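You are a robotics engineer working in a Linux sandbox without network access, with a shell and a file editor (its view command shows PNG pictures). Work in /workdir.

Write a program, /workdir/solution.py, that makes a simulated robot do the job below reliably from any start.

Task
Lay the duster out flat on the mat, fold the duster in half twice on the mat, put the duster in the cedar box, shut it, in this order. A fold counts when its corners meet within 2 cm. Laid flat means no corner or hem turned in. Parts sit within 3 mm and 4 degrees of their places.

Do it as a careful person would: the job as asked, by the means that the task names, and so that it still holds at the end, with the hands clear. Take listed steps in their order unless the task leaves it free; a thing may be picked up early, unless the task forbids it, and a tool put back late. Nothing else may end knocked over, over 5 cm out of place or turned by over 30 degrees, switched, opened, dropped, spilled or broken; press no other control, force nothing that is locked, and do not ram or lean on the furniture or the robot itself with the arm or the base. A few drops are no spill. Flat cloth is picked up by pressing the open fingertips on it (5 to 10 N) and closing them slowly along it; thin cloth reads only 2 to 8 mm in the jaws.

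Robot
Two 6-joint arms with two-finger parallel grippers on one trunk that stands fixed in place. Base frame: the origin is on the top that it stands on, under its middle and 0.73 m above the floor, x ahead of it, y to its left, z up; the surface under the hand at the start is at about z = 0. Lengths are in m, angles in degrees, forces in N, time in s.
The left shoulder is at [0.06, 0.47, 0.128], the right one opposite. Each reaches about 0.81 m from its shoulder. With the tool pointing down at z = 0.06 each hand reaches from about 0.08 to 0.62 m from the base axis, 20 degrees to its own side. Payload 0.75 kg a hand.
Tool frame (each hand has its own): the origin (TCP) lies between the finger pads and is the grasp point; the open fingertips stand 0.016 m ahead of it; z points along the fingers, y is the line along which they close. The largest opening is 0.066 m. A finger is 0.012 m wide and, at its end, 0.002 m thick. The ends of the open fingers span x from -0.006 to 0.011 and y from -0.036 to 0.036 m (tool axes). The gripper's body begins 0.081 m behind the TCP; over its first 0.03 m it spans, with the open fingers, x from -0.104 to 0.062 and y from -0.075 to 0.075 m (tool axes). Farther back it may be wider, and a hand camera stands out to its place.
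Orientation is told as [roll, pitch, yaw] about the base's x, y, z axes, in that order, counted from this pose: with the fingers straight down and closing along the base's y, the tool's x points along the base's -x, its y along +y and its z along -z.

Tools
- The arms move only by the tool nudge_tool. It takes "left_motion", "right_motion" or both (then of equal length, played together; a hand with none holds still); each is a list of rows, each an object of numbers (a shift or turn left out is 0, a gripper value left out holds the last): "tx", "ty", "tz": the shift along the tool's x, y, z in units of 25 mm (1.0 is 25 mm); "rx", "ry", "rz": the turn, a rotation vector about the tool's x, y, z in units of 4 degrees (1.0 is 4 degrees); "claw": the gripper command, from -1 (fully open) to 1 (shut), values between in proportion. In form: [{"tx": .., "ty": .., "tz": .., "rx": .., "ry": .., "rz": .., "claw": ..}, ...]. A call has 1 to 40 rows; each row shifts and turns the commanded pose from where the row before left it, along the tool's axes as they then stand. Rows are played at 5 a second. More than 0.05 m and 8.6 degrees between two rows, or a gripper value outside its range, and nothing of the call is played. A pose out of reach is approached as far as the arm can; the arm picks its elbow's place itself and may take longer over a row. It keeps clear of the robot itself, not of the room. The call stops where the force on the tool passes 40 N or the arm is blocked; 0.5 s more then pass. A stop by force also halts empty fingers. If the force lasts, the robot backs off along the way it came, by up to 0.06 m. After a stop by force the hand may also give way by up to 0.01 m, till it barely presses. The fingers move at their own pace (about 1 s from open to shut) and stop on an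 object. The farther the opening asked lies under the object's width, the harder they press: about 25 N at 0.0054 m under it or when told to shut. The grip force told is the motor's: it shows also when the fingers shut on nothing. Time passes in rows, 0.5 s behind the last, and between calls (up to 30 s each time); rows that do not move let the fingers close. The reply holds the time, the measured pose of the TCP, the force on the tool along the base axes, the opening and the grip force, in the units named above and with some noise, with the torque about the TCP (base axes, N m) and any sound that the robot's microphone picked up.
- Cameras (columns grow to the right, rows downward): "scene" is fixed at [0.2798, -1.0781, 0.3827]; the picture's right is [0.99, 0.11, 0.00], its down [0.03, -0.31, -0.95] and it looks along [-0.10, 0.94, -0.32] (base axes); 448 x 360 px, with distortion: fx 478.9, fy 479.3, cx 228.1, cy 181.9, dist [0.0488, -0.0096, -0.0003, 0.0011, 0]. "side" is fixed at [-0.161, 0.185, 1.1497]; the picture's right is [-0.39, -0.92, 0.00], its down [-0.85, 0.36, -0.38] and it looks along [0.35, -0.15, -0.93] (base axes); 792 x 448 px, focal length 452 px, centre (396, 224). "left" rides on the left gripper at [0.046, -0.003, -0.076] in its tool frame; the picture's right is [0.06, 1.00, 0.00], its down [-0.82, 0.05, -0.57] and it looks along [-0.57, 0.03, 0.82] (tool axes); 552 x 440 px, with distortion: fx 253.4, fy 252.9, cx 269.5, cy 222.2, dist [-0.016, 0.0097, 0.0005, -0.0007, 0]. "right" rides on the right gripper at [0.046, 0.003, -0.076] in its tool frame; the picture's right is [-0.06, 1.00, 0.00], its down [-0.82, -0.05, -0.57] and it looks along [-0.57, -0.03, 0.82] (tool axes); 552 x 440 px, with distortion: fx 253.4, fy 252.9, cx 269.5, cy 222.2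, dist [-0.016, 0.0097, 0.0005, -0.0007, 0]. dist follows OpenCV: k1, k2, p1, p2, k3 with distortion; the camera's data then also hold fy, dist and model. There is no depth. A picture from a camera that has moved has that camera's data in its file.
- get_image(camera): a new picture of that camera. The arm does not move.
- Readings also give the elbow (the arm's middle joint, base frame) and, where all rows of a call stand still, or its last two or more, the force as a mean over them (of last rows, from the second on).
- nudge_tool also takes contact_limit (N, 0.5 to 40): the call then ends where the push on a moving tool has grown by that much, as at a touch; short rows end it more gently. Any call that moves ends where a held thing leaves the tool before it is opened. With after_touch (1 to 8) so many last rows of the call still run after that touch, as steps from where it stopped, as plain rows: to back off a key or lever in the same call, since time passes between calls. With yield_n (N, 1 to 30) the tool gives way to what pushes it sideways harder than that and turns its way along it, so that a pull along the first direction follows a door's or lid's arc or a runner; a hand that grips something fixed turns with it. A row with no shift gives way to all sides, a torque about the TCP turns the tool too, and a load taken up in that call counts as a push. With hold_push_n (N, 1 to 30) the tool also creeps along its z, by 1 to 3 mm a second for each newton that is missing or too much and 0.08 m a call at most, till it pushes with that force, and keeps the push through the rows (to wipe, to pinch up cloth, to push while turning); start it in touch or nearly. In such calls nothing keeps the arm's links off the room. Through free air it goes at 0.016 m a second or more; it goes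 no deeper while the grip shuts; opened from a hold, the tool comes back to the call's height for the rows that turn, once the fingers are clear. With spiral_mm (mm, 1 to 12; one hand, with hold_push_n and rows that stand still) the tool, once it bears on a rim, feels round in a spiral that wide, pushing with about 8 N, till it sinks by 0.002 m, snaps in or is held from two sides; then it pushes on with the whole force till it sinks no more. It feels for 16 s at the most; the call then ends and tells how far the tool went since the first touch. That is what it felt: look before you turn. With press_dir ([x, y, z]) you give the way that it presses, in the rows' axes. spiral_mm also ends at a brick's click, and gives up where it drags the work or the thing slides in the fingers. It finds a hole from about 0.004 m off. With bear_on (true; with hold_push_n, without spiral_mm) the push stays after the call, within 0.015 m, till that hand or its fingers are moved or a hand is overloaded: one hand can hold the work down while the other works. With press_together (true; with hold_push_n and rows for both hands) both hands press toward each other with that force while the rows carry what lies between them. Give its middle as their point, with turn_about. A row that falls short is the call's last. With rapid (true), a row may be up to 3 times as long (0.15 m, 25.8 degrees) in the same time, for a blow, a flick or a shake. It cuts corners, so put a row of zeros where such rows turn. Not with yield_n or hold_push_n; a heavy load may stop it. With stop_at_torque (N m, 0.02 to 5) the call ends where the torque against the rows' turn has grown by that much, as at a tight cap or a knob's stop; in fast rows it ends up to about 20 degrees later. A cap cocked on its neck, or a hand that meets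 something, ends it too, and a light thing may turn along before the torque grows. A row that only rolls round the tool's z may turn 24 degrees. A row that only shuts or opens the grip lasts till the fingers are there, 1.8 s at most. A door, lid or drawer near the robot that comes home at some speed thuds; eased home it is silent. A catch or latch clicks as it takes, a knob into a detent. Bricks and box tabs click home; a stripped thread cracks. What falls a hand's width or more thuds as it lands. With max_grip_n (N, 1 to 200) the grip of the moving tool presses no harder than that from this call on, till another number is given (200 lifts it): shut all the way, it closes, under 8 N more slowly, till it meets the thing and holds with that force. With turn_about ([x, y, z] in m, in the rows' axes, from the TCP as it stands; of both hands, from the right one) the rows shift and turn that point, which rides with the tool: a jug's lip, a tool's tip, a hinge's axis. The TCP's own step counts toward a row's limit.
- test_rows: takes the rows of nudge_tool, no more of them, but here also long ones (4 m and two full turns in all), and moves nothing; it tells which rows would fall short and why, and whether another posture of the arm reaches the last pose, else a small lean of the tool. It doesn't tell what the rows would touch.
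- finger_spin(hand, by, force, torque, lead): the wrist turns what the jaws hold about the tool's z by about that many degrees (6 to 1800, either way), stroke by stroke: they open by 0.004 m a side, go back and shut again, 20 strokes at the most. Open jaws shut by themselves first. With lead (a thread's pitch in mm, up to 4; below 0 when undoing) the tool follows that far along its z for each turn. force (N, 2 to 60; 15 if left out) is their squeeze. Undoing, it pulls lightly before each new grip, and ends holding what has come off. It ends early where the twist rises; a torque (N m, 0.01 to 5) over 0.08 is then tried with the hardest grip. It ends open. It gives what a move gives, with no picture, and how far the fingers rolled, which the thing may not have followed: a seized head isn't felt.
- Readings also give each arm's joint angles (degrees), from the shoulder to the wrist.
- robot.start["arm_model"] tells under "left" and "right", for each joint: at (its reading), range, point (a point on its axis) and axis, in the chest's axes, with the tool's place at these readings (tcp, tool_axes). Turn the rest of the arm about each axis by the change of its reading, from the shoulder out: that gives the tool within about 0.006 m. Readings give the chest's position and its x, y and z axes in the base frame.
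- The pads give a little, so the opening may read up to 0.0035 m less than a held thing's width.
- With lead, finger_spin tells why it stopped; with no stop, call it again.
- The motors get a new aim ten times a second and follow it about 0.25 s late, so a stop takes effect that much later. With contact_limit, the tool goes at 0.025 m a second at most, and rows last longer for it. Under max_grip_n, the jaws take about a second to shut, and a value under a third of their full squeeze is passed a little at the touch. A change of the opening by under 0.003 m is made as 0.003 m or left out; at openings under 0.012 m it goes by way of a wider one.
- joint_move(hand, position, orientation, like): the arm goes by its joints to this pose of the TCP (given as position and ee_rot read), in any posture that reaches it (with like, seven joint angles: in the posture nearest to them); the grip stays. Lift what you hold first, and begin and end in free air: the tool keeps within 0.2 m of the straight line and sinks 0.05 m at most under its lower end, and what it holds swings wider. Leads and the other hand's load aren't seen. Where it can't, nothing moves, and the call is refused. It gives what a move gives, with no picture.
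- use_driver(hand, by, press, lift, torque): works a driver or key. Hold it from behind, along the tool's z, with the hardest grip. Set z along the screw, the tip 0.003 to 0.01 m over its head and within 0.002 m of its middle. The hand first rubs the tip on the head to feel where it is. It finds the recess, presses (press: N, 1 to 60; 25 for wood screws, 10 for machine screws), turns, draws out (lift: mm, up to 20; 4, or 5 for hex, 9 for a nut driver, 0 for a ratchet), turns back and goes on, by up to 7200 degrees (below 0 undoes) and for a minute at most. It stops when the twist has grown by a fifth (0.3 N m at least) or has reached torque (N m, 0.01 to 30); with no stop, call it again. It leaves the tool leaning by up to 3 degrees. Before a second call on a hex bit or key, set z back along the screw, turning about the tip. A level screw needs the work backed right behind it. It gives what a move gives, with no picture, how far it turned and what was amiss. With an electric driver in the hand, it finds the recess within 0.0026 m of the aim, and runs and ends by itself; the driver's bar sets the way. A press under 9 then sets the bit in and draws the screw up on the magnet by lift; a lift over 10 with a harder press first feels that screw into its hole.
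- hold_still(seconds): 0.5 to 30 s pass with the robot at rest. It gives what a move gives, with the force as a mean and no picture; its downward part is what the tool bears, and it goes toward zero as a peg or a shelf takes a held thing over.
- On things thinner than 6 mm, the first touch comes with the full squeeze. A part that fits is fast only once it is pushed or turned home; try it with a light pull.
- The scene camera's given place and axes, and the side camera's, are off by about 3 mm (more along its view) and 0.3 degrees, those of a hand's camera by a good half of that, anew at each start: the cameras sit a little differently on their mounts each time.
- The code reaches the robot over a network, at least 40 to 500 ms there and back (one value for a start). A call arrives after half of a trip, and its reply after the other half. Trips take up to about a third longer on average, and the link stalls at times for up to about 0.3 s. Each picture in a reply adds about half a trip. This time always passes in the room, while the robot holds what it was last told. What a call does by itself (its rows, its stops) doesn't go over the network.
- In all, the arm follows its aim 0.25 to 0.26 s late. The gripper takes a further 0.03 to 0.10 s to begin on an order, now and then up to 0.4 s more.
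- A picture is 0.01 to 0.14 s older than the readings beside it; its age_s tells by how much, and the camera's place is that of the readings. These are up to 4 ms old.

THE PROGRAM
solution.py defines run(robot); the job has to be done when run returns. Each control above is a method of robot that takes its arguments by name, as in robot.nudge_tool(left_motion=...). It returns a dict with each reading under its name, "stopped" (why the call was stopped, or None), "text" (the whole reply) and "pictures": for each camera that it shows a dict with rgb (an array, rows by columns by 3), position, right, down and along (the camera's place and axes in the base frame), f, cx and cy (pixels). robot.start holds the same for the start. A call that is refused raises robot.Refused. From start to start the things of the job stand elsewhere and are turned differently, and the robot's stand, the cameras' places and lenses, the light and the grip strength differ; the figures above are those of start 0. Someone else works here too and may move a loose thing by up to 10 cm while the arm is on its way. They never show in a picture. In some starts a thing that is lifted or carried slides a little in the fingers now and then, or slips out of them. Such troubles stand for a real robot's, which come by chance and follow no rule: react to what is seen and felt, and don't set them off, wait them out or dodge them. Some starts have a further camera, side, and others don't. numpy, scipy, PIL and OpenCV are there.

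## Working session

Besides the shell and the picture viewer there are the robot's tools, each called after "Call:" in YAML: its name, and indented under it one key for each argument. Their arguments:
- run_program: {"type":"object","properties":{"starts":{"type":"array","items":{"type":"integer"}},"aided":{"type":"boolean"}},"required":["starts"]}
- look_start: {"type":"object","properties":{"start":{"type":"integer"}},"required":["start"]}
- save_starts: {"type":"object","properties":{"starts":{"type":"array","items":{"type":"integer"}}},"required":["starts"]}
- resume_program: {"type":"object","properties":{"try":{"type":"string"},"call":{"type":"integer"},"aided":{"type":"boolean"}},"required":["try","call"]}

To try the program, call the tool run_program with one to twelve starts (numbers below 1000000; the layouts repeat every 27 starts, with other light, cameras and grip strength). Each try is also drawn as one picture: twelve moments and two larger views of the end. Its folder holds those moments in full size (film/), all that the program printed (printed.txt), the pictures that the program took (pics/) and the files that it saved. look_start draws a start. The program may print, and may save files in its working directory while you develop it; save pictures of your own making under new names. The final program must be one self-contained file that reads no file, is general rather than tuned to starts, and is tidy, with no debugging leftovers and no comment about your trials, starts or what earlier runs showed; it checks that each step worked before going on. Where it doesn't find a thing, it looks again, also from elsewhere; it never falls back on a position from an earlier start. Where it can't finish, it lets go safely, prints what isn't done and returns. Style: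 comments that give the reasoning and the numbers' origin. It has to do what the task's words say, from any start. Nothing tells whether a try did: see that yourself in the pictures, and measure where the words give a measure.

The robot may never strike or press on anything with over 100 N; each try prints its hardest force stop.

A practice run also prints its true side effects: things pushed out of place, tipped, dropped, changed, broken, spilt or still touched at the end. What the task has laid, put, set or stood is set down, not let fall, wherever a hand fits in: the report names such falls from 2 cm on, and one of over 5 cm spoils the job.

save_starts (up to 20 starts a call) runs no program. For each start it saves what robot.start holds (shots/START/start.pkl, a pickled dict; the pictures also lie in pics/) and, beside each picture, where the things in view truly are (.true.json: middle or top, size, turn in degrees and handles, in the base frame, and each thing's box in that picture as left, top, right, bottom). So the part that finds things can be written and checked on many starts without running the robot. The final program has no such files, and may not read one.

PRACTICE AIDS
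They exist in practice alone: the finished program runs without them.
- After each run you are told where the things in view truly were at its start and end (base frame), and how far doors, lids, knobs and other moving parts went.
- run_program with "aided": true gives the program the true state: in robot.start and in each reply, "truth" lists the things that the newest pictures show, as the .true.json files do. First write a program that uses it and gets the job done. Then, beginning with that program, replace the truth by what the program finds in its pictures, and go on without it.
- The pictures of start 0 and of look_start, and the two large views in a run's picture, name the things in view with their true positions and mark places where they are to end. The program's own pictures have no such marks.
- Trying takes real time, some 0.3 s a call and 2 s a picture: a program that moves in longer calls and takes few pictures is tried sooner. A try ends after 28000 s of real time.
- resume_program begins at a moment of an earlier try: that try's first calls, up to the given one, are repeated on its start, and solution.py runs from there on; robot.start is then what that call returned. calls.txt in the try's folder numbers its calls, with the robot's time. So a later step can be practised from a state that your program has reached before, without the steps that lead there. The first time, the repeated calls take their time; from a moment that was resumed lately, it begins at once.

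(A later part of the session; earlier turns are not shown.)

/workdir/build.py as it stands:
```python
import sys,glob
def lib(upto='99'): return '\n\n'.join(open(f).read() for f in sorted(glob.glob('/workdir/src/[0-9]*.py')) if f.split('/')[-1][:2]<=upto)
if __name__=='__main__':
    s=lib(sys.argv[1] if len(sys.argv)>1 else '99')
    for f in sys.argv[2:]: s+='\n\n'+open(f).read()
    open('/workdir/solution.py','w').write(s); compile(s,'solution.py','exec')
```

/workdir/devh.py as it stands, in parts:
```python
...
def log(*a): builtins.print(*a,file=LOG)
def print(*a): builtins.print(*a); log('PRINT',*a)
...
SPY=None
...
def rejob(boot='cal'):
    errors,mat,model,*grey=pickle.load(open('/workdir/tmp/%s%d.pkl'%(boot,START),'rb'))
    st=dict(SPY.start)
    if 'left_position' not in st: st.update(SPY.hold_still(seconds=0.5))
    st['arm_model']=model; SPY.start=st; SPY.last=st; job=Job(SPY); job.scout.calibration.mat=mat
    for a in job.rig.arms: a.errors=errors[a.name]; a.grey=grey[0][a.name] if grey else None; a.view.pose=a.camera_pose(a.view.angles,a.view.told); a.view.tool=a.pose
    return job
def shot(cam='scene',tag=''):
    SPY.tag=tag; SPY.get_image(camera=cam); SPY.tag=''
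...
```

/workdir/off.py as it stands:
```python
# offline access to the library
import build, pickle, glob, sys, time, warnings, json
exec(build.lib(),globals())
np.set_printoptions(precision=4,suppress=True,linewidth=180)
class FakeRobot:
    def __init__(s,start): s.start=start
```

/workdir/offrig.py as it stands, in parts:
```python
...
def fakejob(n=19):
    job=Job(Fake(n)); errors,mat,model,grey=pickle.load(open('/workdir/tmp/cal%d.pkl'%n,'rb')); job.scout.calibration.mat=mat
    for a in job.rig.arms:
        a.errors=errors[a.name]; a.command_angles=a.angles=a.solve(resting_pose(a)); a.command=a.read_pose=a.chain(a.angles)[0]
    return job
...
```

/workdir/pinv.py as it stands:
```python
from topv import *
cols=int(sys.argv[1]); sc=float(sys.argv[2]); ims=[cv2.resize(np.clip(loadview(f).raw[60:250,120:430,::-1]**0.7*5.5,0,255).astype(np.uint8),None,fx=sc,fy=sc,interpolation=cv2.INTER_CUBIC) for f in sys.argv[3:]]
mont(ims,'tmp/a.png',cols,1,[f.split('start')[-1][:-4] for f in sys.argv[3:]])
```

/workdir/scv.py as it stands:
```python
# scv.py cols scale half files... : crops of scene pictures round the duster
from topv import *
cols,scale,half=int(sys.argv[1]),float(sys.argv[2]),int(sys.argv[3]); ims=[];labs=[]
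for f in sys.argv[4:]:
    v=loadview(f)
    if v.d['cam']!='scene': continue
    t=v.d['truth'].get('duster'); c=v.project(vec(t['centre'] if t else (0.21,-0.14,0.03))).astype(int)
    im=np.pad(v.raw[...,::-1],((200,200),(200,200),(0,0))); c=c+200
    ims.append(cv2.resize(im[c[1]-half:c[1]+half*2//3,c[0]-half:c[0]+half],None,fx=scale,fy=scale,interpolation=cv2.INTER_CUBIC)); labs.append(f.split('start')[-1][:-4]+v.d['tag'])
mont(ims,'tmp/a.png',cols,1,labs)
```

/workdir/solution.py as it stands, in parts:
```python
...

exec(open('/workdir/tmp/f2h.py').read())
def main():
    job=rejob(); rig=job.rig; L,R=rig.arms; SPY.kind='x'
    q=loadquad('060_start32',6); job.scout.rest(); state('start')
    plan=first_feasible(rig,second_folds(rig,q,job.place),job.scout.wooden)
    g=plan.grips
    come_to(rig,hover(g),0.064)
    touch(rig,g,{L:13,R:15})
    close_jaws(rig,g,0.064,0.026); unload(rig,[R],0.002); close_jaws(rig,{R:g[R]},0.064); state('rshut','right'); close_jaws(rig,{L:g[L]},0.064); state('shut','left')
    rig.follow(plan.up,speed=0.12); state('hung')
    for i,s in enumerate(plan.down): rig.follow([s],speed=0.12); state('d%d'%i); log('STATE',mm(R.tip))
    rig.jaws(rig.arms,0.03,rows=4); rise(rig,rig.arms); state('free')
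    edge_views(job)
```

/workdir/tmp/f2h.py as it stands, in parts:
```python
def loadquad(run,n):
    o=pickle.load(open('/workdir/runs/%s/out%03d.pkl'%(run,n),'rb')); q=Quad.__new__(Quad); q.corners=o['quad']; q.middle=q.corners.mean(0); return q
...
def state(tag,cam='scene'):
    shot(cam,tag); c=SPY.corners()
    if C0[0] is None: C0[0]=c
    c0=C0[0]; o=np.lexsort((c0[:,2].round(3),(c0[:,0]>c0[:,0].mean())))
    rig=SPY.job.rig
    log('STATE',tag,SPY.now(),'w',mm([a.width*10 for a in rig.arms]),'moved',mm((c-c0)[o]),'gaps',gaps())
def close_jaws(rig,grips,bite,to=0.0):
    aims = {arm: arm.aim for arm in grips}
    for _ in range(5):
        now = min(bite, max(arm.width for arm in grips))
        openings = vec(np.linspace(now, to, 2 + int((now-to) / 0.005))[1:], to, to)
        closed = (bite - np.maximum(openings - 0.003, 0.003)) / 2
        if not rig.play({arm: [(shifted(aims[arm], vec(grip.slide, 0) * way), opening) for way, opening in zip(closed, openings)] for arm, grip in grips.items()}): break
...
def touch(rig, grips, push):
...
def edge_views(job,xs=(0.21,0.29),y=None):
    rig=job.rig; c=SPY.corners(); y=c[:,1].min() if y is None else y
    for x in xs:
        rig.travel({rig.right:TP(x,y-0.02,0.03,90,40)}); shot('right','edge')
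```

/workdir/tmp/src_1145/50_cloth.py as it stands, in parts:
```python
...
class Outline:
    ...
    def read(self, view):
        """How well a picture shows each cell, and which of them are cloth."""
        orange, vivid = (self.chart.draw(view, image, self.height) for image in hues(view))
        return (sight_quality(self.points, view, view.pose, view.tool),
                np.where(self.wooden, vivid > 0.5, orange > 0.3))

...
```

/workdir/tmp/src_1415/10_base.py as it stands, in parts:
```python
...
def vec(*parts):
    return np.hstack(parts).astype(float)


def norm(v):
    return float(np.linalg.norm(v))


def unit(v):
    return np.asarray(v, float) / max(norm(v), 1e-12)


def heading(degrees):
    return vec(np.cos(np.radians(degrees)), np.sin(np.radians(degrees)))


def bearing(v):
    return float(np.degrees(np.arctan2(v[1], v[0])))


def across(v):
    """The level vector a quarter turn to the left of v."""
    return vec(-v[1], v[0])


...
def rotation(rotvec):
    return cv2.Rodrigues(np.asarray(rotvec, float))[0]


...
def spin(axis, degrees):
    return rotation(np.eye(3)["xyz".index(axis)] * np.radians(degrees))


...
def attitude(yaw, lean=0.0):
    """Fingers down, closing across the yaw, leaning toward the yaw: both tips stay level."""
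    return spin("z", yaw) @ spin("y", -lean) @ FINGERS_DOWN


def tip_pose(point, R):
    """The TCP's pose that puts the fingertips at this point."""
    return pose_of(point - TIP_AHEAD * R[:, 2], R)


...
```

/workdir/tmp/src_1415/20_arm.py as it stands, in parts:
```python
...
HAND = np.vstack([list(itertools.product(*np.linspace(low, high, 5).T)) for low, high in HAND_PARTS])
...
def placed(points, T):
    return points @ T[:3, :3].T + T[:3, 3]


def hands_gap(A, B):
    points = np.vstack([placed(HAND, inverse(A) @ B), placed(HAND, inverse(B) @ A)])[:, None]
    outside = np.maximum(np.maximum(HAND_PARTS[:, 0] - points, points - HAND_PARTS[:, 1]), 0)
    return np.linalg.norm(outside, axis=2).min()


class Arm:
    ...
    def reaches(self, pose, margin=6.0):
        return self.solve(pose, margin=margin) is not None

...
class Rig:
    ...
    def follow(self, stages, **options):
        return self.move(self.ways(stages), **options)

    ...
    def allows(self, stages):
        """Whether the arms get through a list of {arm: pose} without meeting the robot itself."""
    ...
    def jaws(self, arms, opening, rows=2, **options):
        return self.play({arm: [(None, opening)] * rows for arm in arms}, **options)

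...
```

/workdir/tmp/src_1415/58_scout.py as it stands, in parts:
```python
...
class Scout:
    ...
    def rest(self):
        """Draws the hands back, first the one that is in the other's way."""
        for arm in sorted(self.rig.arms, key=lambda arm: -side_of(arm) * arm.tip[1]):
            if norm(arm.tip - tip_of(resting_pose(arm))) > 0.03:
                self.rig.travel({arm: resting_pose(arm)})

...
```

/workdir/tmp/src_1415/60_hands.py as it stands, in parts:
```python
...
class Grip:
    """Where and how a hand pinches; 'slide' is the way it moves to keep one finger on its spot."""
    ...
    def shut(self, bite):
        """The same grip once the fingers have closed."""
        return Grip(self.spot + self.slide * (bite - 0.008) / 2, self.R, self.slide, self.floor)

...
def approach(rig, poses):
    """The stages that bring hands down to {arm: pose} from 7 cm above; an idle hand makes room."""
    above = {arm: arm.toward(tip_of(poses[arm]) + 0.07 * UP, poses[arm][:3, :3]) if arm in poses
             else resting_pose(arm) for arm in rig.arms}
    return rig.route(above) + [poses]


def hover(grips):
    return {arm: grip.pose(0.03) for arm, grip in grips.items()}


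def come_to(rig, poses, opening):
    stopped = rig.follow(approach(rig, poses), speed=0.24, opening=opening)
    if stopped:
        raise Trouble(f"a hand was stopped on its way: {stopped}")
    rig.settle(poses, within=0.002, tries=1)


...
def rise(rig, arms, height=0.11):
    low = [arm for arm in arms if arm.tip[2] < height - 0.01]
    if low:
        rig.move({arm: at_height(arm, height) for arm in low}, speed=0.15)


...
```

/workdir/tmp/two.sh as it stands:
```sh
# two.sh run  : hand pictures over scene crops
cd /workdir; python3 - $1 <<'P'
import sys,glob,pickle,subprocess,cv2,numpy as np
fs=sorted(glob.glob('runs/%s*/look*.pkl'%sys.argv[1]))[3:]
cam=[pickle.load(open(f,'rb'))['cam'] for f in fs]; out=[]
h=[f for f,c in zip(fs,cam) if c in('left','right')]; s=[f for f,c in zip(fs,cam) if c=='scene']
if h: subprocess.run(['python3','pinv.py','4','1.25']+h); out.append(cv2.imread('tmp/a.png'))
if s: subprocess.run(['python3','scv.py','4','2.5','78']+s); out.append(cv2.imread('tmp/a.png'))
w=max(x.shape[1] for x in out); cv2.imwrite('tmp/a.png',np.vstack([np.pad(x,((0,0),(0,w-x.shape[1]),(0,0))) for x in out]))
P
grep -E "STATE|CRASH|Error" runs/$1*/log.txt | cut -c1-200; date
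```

```bash
cd /workdir; sh tmp/two.sh 066
```

```text
STATE start t270 #4 w [660, 657] moved [[0, 0, 0], [0, 0, 0], [0, 0, 0], [0, 0, 0]] gaps [7, 270, 8, 268, 276, 263]
STATE rshut t300 #19 w [255, 36] moved [[33, -14, 0], [38, -16, 1], [-24, 1, 0], [-31, 3, 0]] gaps [5, 213, 15, 199, 214, 198]
STATE shut t308 #21 w [45, 36] moved [[31, -7, 0], [36, -10, 0], [-24, 1, 0], [-31, 3, 0]] gaps [5, 215, 15, 201, 216, 200]
STATE hung t312 #23 w [36, 36] moved [[47, -15, 44], [48, -15, 46], [-194, 10, 24], [-174, 14, 49]] gaps [7, 36, 30, 48, 43, 43]
STATE d0 t314 #25 w [36, 36] moved [[83, -11, 18], [85, -8, 20], [-162, 19, 0], [-137, 23, 22]] gaps [6, 33, 29, 48, 38, 45]
STATE [166, -162, 131]
STATE d1 t316 #27 w [36, 36] moved [[101, -13, 1], [108, -10, 1], [-166, 12, 0], [-104, 26, -2]] gaps [2, 9, 55, 59, 8, 60]
STATE [206, -163, 96]
STATE d2 t318 #29 w [36, 36] moved [[98, -13, 2], [104, -11, 2], [-169, 11, 0], [-109, 33, -2]] gaps [2, 8, 56, 61, 9, 61]
STATE [230, -161, 76]
STATE d3 t320 #31 w [36, 36] moved [[96, -12, 1], [102, -10, 4], [-171, 12, 0], [-109, 30, -2]] gaps [5, 8, 56, 62, 10, 61]
STATE [252, -161, 57]
STATE d4 t322 #33 w [36, 36] moved [[99, -9, 2], [105, -7, 3], [-170, 15, 0], [-109, 30, -2]] gaps [3, 7, 55, 58, 9, 58]
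STATE [277, -161, 37]
STATE d5 t324 #35 w [39, 36] moved [[123, -12, 0], [129, -9, 4], [-157, 14, 0], [-93, 28, -2]] gaps [6, 13, 57, 51, 14, 51]
STATE [300, -160, 15]
STATE free t328 #38 w [297, 294] moved [[122, -12, 0], [128, -10, 3], [-157, 14, 0], [-93, 27, -2]] gaps [5, 13, 57, 51, 14, 51]
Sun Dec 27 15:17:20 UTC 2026
```

View /workdir/tmp/a.png

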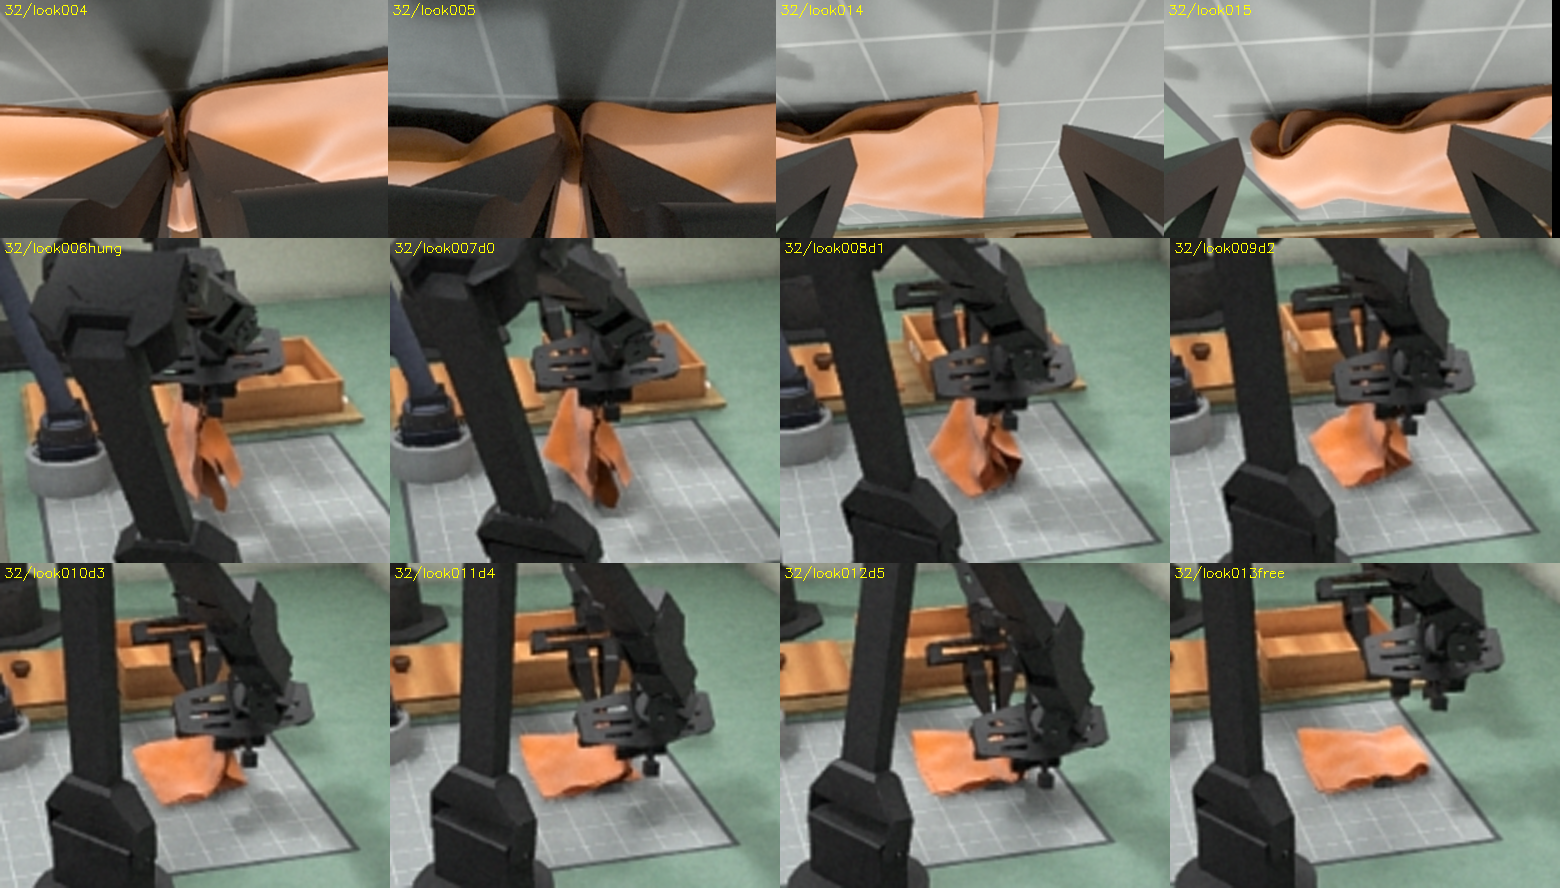

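```bash
cd /workdir; cat >> tmp/f2h.py <<'E'
def flip(job,g,bite,q,drag=0.07,back=0.012,low=0.012):
    """g: shut grips at the far end"""
    rig=job.rig; u=unit(q.at(1,0.5)-q.at(0,0.5))
    def at(d,z): return {a:tip_pose(vec(gr.spot+u*d,z),gr.R) for a,gr in g.items()}
    return at
E
cat > exp.py <<'E'
exec(open('/workdir/tmp/f2h.py').read())
def main():
    job=rejob(); rig=job.rig; L,R=rig.arms; SPY.kind='x'
    q=loadquad('060_start32',6); job.scout.rest(); state('start')
    K,M=q.at(1,0),q.at(1,1); v=unit(M-K); u=-across(v); bite=0.044
    g={L:Grip(M-0.02*v-0.014*u,attitude(bearing(-v),30),-u),R:Grip(K+0.014*v-0.014*u,attitude(bearing(v),45),-u)}
    log('STATE feas',rig.allows(approach(rig,hover(g))))
    come_to(rig,hover(g),bite)
    touch(rig,g,{L:7,R:7}); state('down','right')
    close_jaws(rig,g,bite,0.028); state('c28','right'); close_jaws(rig,g,bite,0.014); state('c14','right'); close_jaws(rig,g,bite); state('shut','right'); shot('left')
    at=flip(job,{a:x.shut(bite) for a,x in g.items()},bite,q)
    rig.follow([at(0.01,0.02),at(0.08,0.03)],speed=0.1); state('dragged')
    path=[at(0.04,0.07),at(-0.02,0.10),at(-0.08,0.09),at(-0.13,0.05),at(-0.155,0.015)]
    log('STATE feas',rig.allows(path))
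    rig.follow(path[:3],speed=0.1); state('over'); rig.follow(path[3:],speed=0.1); state('laid'); shot('right')
    rig.jaws(rig.arms,0.05,rows=5); state('open','right'); rise(rig,rig.arms); state('free')
    edge_views(job,(0.16,))
E
python3 build.py 99 devh.py exp.py
```

```text
(no output)
```

Call:
resume_program:
  try: "060_start32"
  call: 145
  aided: true

```text
start 32: the program ran to its end; ended at 311 s after 34 calls; force stops 0; side effects: none; picture: runs/067_start32/film.png
truly, at the start (base frame, m): duster middle [0.269, -0.467, 0.017], its own corners [[0.33, -0.558, 0.006], [0.255, -0.539, 0.025], [0.195, -0.348, 0.003], [0.332, -0.5, 0.007]], 30% lying open; mat top [0.158, -0.131, 0.0], turned 90.0 degrees; duster box top [0.288, 0.204, 0.017], turned -180.0 degrees; cedar lid middle [0.063, 0.204, 0.027], turned -90.0 degrees; cedar box middle [0.288, 0.204, 0.035], turned -90.0 degrees; cedar box job board middle [0.183, 0.204, 0.006], turned -90.0 degrees
truly, at the end (base frame, m): duster middle [0.212, -0.108, 0.009], its own corners [[0.156, -0.178, 0.003], [0.161, -0.177, 0.001], [0.271, -0.078, 0.021], [0.195, -0.15, 0.006]], 21% lying open; mat top [0.158, -0.131, 0.0], turned 90.0 degrees; duster box top [0.288, 0.204, 0.017], turned -180.0 degrees; cedar lid middle [0.063, 0.204, 0.027], turned -90.0 degrees; cedar box job board middle [0.183, 0.204, 0.006], turned -90.0 degrees; cedar box middle [0.288, 0.204, 0.035], turned -90.0 degrees
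```

```bash
cd /workdir; sh tmp/two.sh 067
```

```text
STATE start t270 #4 w [660, 657] moved [[0, 0, 0], [0, 0, 0], [0, 0, 0], [0, 0, 0]] gaps [7, 270, 8, 268, 276, 263]
STATE feas True
STATE down t285 #13 w [441, 441] moved [[0, 0, 0], [0, 0, 0], [1, 1, 0], [1, 1, 4]] gaps [7, 271, 10, 269, 277, 264]
STATE c28 t287 #15 w [267, 264] moved [[2, 0, 0], [2, 1, 1], [-3, 4, 0], [-5, 4, -1]] gaps [7, 265, 10, 261, 271, 255]
STATE c14 t290 #17 w [132, 129] moved [[3, 2, 0], [4, 4, 2], [-4, 9, 0], [-15, 15, -1]] gaps [6, 263, 19, 249, 268, 244]
STATE shut t292 #19 w [36, 18] moved [[3, 2, 0], [4, 4, 2], [-21, 15, 0], [-44, 27, -1]] gaps [6, 246, 33, 220, 251, 215]
STATE dragged t295 #22 w [33, 18] moved [[83, -9, 0], [85, -9, 1], [86, 20, 0], [53, 28, 21]] gaps [5, 273, 47, 238, 277, 234]
STATE feas True
STATE over t299 #25 w [33, 18] moved [[83, -9, 0], [85, -9, 1], [-37, 128, 3], [-104, 34, 81]] gaps [5, 192, 146, 115, 196, 114]
STATE laid t302 #27 w [33, 18] moved [[81, -9, 0], [83, -8, 1], [-83, 112, 19], [-176, 39, 12]] gaps [5, 149, 125, 33, 152, 33]
STATE open t306 #30 w [495, 498] moved [[80, -7, 0], [81, -6, 0], [-79, 109, 21], [-148, 39, 3]] gaps [5, 149, 106, 48, 154, 44]
STATE free t308 #32 w [495, 498] moved [[80, -7, 0], [81, -6, 0], [-79, 109, 20], [-148, 39, 3]] gaps [5, 149, 106, 48, 153, 44]
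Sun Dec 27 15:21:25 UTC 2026
```

View /workdir/tmp/a.png

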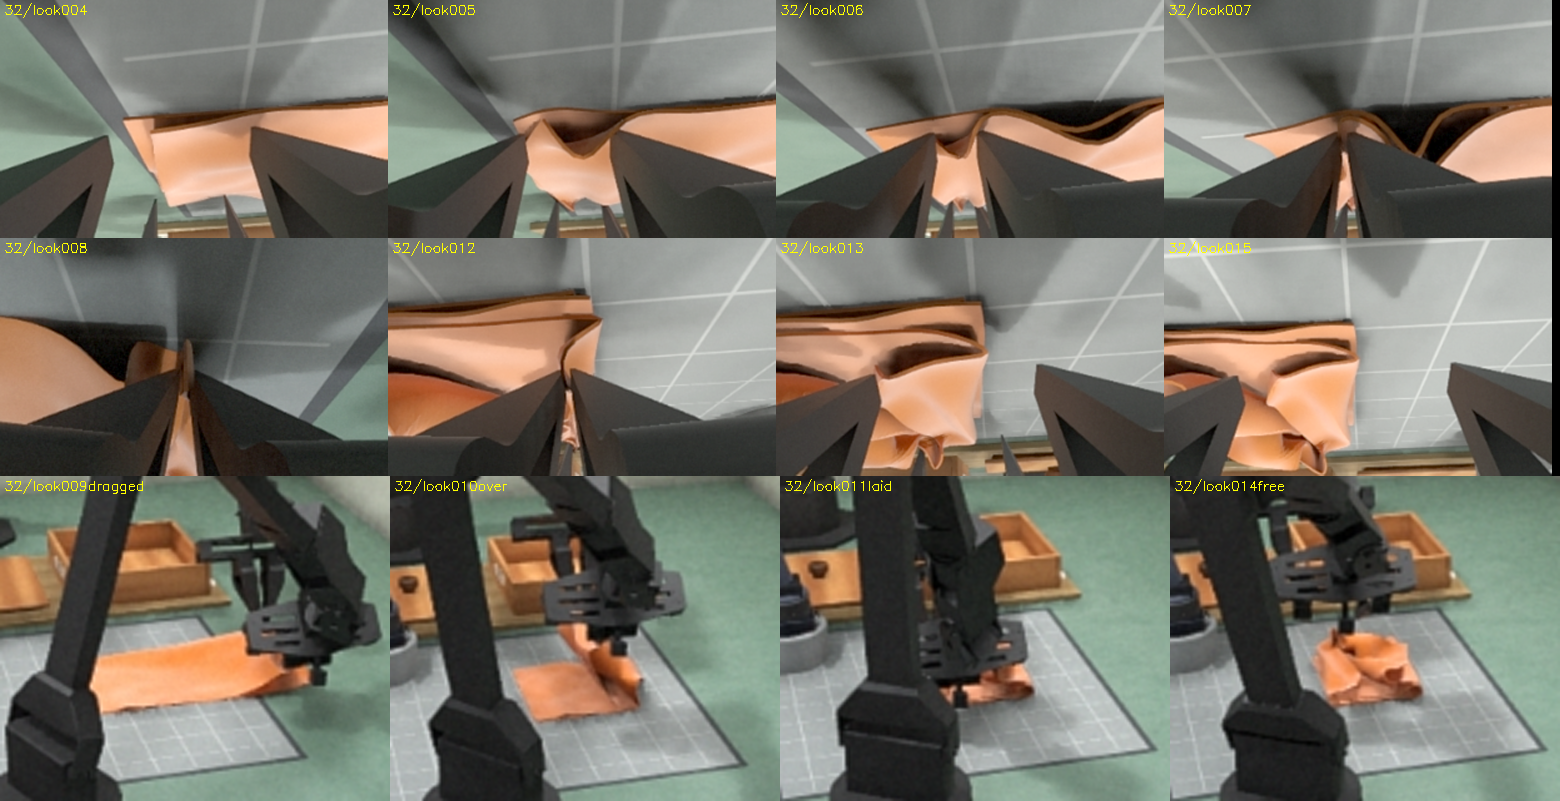

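```bash
cd /workdir; cat offrig.py | head -70; cat >> tmp/f2h.py <<'E'
def flip_plan(rig,q,aR=0.022,bR=0.010,biteR=0.04,aL=0.045,bL=0.022,biteL=0.03,drag=0.10,leanL=15,endlean=45,roll=160,over=0.0,zR=0.016,zL=0.016,tiltR=15,yawL=180):
    L,R=rig.arms
    K,M=q.at(1,0),q.at(1,1); v=unit(M-K); u=unit(q.at(1,0.5)-q.at(0,0.5)); U=vec(u,0); V=vec(across(u),0)
    g={L:Grip(M-aL*u-(bL-biteL/2)*v,attitude(bearing(u)+yawL,leanL*heading(yawL)[0]),-v),R:Grip(K-aR*u+(bR+biteR/2)*v,attitude(bearing(u),-30),v)}
    s={L:g[L].shut(biteL),R:g[R].shut(biteR)}
    fold={L:(q.at(0.5,1)-s[L].spot)@u,R:(q.at(0.5,0)-s[R].spot)@u}   # negative
    rot=lambda ax,deg: rotation(ax*np.radians(deg))
    def ori(a,f,t):
        if a is R: return rot(U,tiltR*t)@attitude(bearing(u),-30+(endlean+30)*f)
        R0=attitude(bearing(u)+yawL,leanL*(1-t)*heading(yawL)[0])
        return rot(U,-45*t)@R0@spin('z',roll*f*SG)
    SG=1
    z=ori(L,0.5,1)@ (ori(L,0,1).T@U)
    if z[2]<0: SG=-1
    def at(d,z,f,t): return {a:tip_pose(vec(s[a].spot+u*d[a],z[a]),ori(a,f,t)) for a in (L,R)}
    both=lambda x:{L:x,R:x}
    pull=[at(both(0.0),both(0.006),0,0),at(both(drag*0.3),both(0.022),0,0.5),at(both(drag),both(0.028),0,1)]
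    arc=[]
    for f in (0.15,0.3,0.45,0.6,0.75,0.9,1.0):
        arc.append(at({a:drag+fold[a]*(1-np.cos(np.pi*f))-over*f for a in s},{a:-fold[a]*0.72*np.sin(np.pi*f)+0.028*(1-f)+f*(zR if a is R else zL) for a in s},f,1))
    return g,pull,arc
E
cat > tmp/t3.py <<'E'
import sys; sys.path.insert(0,'/workdir')
from offrig import *
import offrig
src=open('/workdir/tmp/f2h.py').read(); exec(src)
job=fakejob(32); rig=job.rig; L,R=rig.arms
q=loadquad('060_start32',6)
for kw in [{},dict(yawL=0),dict(aL=0.03),dict(aL=0.06),dict(leanL=25),dict(tiltR=25),dict(yawL=0,tiltR=25,leanL=25)]:
    g,pull,arc=flip_plan(rig,q,**kw); st=[hover(g)]+pull+arc
    print(kw,'gap',[int(1000*hands_gap(s[L],s[R])) for s in st],'reach',''.join('%d%d '%(L.reaches(s[L],1),R.reaches(s[R],1)) for s in st),'low',[int(1000*min(placed(HAND,p)[:,2].min() for p in s.values())) for s in st],'mast',[int(1000*np.linalg.norm(placed(HAND,s[L])[:,:2],axis=1).min()) for s in st][-3:])
E
python3 tmp/t3.py
```

```text
from off import *
np.set_printoptions(legacy='1.25')
mm=lambda x: np.round(np.asarray(x,float)*1000).astype(int).tolist()
class Fake:
    class Refused(Exception): pass
    def __init__(s,n): s.start=pickle.load(open('/workdir/shots/%d/start.pkl'%n,'rb'))
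    def get_image(s,camera): return s.start
    def test_rows(s,**k): return dict(text='')
def fakejob(n=19):
    job=Job(Fake(n)); errors,mat,model,grey=pickle.load(open('/workdir/tmp/cal%d.pkl'%n,'rb')); job.scout.calibration.mat=mat
    for a in job.rig.arms:
        a.errors=errors[a.name]; a.command_angles=a.angles=a.solve(resting_pose(a)); a.command=a.read_pose=a.chain(a.angles)[0]
    return job
def synth(job,poly):
    poly=np.array(poly,float); o=Outline(poly.mean(0),0.003,job.scout.wooden); m=np.zeros(o.orange.shape,np.uint8)
    cv2.fillPoly(m,[np.round((poly-o.chart.origin)/o.CELL)[:,::-1].astype(np.int32)],1); o.mask=m>0; o.looks=[]; return o.close()
def rect(c,a,b,t=0): return [c+spin('z',t)[:2,:2]@vec(x*a/2,y*b/2) for x,y in((-1,-1),(1,-1),(1,1),(-1,1))]
def desc(p):
    if p is None: return 'NONE'
    return str([(a.name[0],mm(g.spot),round(wrap(bearing(g.R[:,1])-90)),round(np.degrees(np.arccos(min(1,-g.R[2,2]))))) for a,g in p.grips.items()])+' '+str(mm(getattr(p,'start',0)))+str(mm(getattr(p,'end',0)))
def why(job,makers,most=8):
    rig=job.rig
    for make in itertools.islice(makers,most):
        try: p=make(); st=p.stages(rig)
        except Trouble as t: print('  trouble',t); continue
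        bad=[(i,a.name[0],mm(tip_of(T))) for i,s in enumerate(st) for a,T in s.items() if not a.reaches(T,1.0)]
        pair={a:a.aim for a in rig.arms}; g=[]
        for s in st: pair={**pair,**s}; g.append(hands_gap(*pair.values()))
        print(' ',desc(p),'clear',clears(st,job.scout.wooden),'unreach',bad,'gaps',mm(g))
{} gap [17, 11, 25, 40, 42, 51, 50, 55, 55, 60, 64] reach 11 11 11 11 01 11 11 11 11 11 11  low [55, 31, 43, 38, 56, 71, 69, 65, 51, 37, 17] mast [177, 170, 165]
{'yawL': 0} gap [1, 0, 8, 38, 29, 26, 17, 17, 21, 36, 47] reach 11 11 11 11 11 11 11 11 11 11 11  low [55, 31, 43, 38, 62, 89, 111, 108, 84, 45, 22] mast [166, 120, 105]
{'aL': 0.03} gap [5, 4, 10, 38, 36, 45, 50, 54, 52, 57, 52] reach 11 11 11 11 01 11 11 11 11 11 11  low [55, 31, 43, 38, 61, 80, 80, 75, 59, 40, 17] mast [167, 156, 150]
{'aL': 0.06} gap [30, 21, 33, 47, 51, 55, 53, 58, 60, 65, 72] reach 11 11 11 11 01 11 11 11 11 11 11  low [55, 31, 43, 38, 51, 62, 59, 55, 44, 34, 17] mast [188, 184, 180]
{'leanL': 25} gap [37, 26, 33, 40, 42, 51, 50, 55, 55, 60, 64] reach 11 11 11 11 01 11 11 11 11 11 11  low [55, 31, 43, 38, 56, 71, 69, 65, 51, 37, 17] mast [177, 170, 165]
{'tiltR': 25} gap [17, 11, 25, 58, 59, 69, 70, 74, 76, 79, 77] reach 11 11 11 11 01 11 11 11 11 11 11  low [55, 31, 41, 38, 56, 71, 69, 65, 51, 37, 17] mast [177, 170, 165]
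{'yawL': 0, 'tiltR': 25, 'leanL': 25} gap [17, 10, 16, 54, 48, 44, 37, 37, 41, 53, 61] reach 11 11 11 11 11 11 11 11 11 11 11  low [55, 31, 41, 38, 62, 89, 111, 108, 84, 45, 22] mast [166, 120, 105]
```

```bash
cd /workdir; ls; wc -l src/*; cat exp.py; echo ------; cat tmp/f2h.py
```

```text
__pycache__
build.py
cal.py
calfit.py
cornv.py
crop.py
dev.py
devh.py
exp.py
lag.py
last.sh
mont.py
off.py
offrig.py
old_devh.py
old_devh2.py
outv.py
pics
pinv.py
prof.sh
rep.sh
runs
scv.py
sheet.py
shots
show.sh
solution.py
src
start0
t1.py
t2.py
tmp
topv.py
   95 src/10_base.py
  283 src/20_arm.py
   85 src/30_view.py
  172 src/40_mat.py
  158 src/50_cloth.py
  123 src/55_box.py
  176 src/58_scout.py
  226 src/60_hands.py
  107 src/70_flat.py
   97 src/75_fold.py
   60 src/80_lid.py
  254 src/90_job.py
 1836 total
exec(open('/workdir/tmp/f2h.py').read())
def main():
    job=rejob(); rig=job.rig; L,R=rig.arms; SPY.kind='x'
    q=loadquad('060_start32',6); job.scout.rest(); state('start')
    K,M=q.at(1,0),q.at(1,1); v=unit(M-K); u=-across(v); bite=0.044
    g={L:Grip(M-0.02*v-0.014*u,attitude(bearing(-v),30),-u),R:Grip(K+0.014*v-0.014*u,attitude(bearing(v),45),-u)}
    log('STATE feas',rig.allows(approach(rig,hover(g))))
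    come_to(rig,hover(g),bite)
    touch(rig,g,{L:7,R:7}); state('down','right')
    close_jaws(rig,g,bite,0.028); state('c28','right'); close_jaws(rig,g,bite,0.014); state('c14','right'); close_jaws(rig,g,bite); state('shut','right'); shot('left')
    at=flip(job,{a:x.shut(bite) for a,x in g.items()},bite,q)
    rig.follow([at(0.01,0.02),at(0.08,0.03)],speed=0.1); state('dragged')
    path=[at(0.04,0.07),at(-0.02,0.10),at(-0.08,0.09),at(-0.13,0.05),at(-0.155,0.015)]
    log('STATE feas',rig.allows(path))
    rig.follow(path[:3],speed=0.1); state('over'); rig.follow(path[3:],speed=0.1); state('laid'); shot('right')
    rig.jaws(rig.arms,0.05,rows=5); state('open','right'); rise(rig,rig.arms); state('free')
    edge_views(job,(0.16,))
------
def loadquad(run,n):
    o=pickle.load(open('/workdir/runs/%s/out%03d.pkl'%(run,n),'rb')); q=Quad.__new__(Quad); q.corners=o['quad']; q.middle=q.corners.mean(0); return q
C0=[None]
def state(tag,cam='scene'):
    shot(cam,tag); c=SPY.corners()
    if C0[0] is None: C0[0]=c
    c0=C0[0]; o=np.lexsort((c0[:,2].round(3),(c0[:,0]>c0[:,0].mean())))
    rig=SPY.job.rig
    log('STATE',tag,SPY.now(),'w',mm([a.width*10 for a in rig.arms]),'moved',mm((c-c0)[o]),'gaps',gaps())
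def close_jaws(rig,grips,bite,to=0.0):
    aims = {arm: arm.aim for arm in grips}
    for _ in range(5):
        now = min(bite, max(arm.width for arm in grips))
        openings = vec(np.linspace(now, to, 2 + int((now-to) / 0.005))[1:], to, to)
        closed = (bite - np.maximum(openings - 0.003, 0.003)) / 2
        if not rig.play({arm: [(shifted(aims[arm], vec(grip.slide, 0) * way), opening) for way, opening in zip(closed, openings)] for arm, grip in grips.items()}): break
def finish(job,plan):
    rig=job.rig
    rig.follow(plan.up,speed=0.12); state('hung'); rig.follow(plan.down,speed=0.12); state('laid')
    rig.jaws(rig.arms,0.03,rows=4); rise(rig,rig.arms); state('free')
def touch(rig, grips, push):
    def sink(shifts, shares):
        rig.play({arm: [(shifted(arm.aim, shift * share), None) for share in shares] + [(None, None)] * 3 for arm, shift in shifts.items()})
    sink({arm: UP * (grip.floor + 0.014 - arm.tip[2]) for arm, grip in grips.items()}, (0.4, 0.8, 1.0))
    idle = {arm: arm.force[2] for arm in grips}
    sink({arm: vec(0.8 * (grip.spot - arm.tip[:2]), grip.touch_height() - 0.001 - arm.tip[2]) for arm, grip in grips.items()}, (0.6, 1.0))
    for _ in range(6):
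        missing = {arm: (push[arm] if isinstance(push,dict) else push) - arm.force[2] + idle[arm] for arm in grips}
        if max(missing.values()) < 2: break
        sink({arm: -UP * min(lack / 2000, 0.005) for arm, lack in missing.items() if lack >= 2}, (0.5,1.0,))
def unload(rig,arms,up=0.002):
    rig.play({a:[(between(a.aim,shifted(a.pose,UP*up),s),None) for s in (0.5,1,1,1)] for a in arms})
def edge_views(job,xs=(0.21,0.29),y=None):
    rig=job.rig; c=SPY.corners(); y=c[:,1].min() if y is None else y
    for x in xs:
        rig.travel({rig.right:TP(x,y-0.02,0.03,90,40)}); shot('right','edge')
def flip(job,g,bite,q,drag=0.07,back=0.012,low=0.012):
    """g: shut grips at the far end"""
    rig=job.rig; u=unit(q.at(1,0.5)-q.at(0,0.5))
    def at(d,z): return {a:tip_pose(vec(gr.spot+u*d,z),gr.R) for a,gr in g.items()}
    return at
def flip_plan(rig,q,aR=0.022,bR=0.010,biteR=0.04,aL=0.045,bL=0.022,biteL=0.03,drag=0.10,leanL=15,endlean=45,roll=160,over=0.0,zR=0.016,zL=0.016,tiltR=15,yawL=180):
    L,R=rig.arms
    K,M=q.at(1,0),q.at(1,1); v=unit(M-K); u=unit(q.at(1,0.5)-q.at(0,0.5)); U=vec(u,0); V=vec(across(u),0)
    g={L:Grip(M-aL*u-(bL-biteL/2)*v,attitude(bearing(u)+yawL,leanL*heading(yawL)[0]),-v),R:Grip(K-aR*u+(bR+biteR/2)*v,attitude(bearing(u),-30),v)}
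    s={L:g[L].shut(biteL),R:g[R].shut(biteR)}
    fold={L:(q.at(0.5,1)-s[L].spot)@u,R:(q.at(0.5,0)-s[R].spot)@u}   # negative
    rot=lambda ax,deg: rotation(ax*np.radians(deg))
    def ori(a,f,t):
        if a is R: return rot(U,tiltR*t)@attitude(bearing(u),-30+(endlean+30)*f)
        R0=attitude(bearing(u)+yawL,leanL*(1-t)*heading(yawL)[0])
        return rot(U,-45*t)@R0@spin('z',roll*f*SG)
    SG=1
    z=ori(L,0.5,1)@ (ori(L,0,1).T@U)
    if z[2]<0: SG=-1
    def at(d,z,f,t): return {a:tip_pose(vec(s[a].spot+u*d[a],z[a]),ori(a,f,t)) for a in (L,R)}
    both=lambda x:{L:x,R:x}
    pull=[at(both(0.0),both(0.006),0,0),at(both(drag*0.3),both(0.022),0,0.5),at(both(drag),both(0.028),0,1)]
    arc=[]
    for f in (0.15,0.3,0.45,0.6,0.75,0.9,1.0):
        arc.append(at({a:drag+fold[a]*(1-np.cos(np.pi*f))-over*f for a in s},{a:-fold[a]*0.72*np.sin(np.pi*f)+0.028*(1-f)+f*(zR if a is R else zL) for a in s},f,1))
    return g,pull,arc
```

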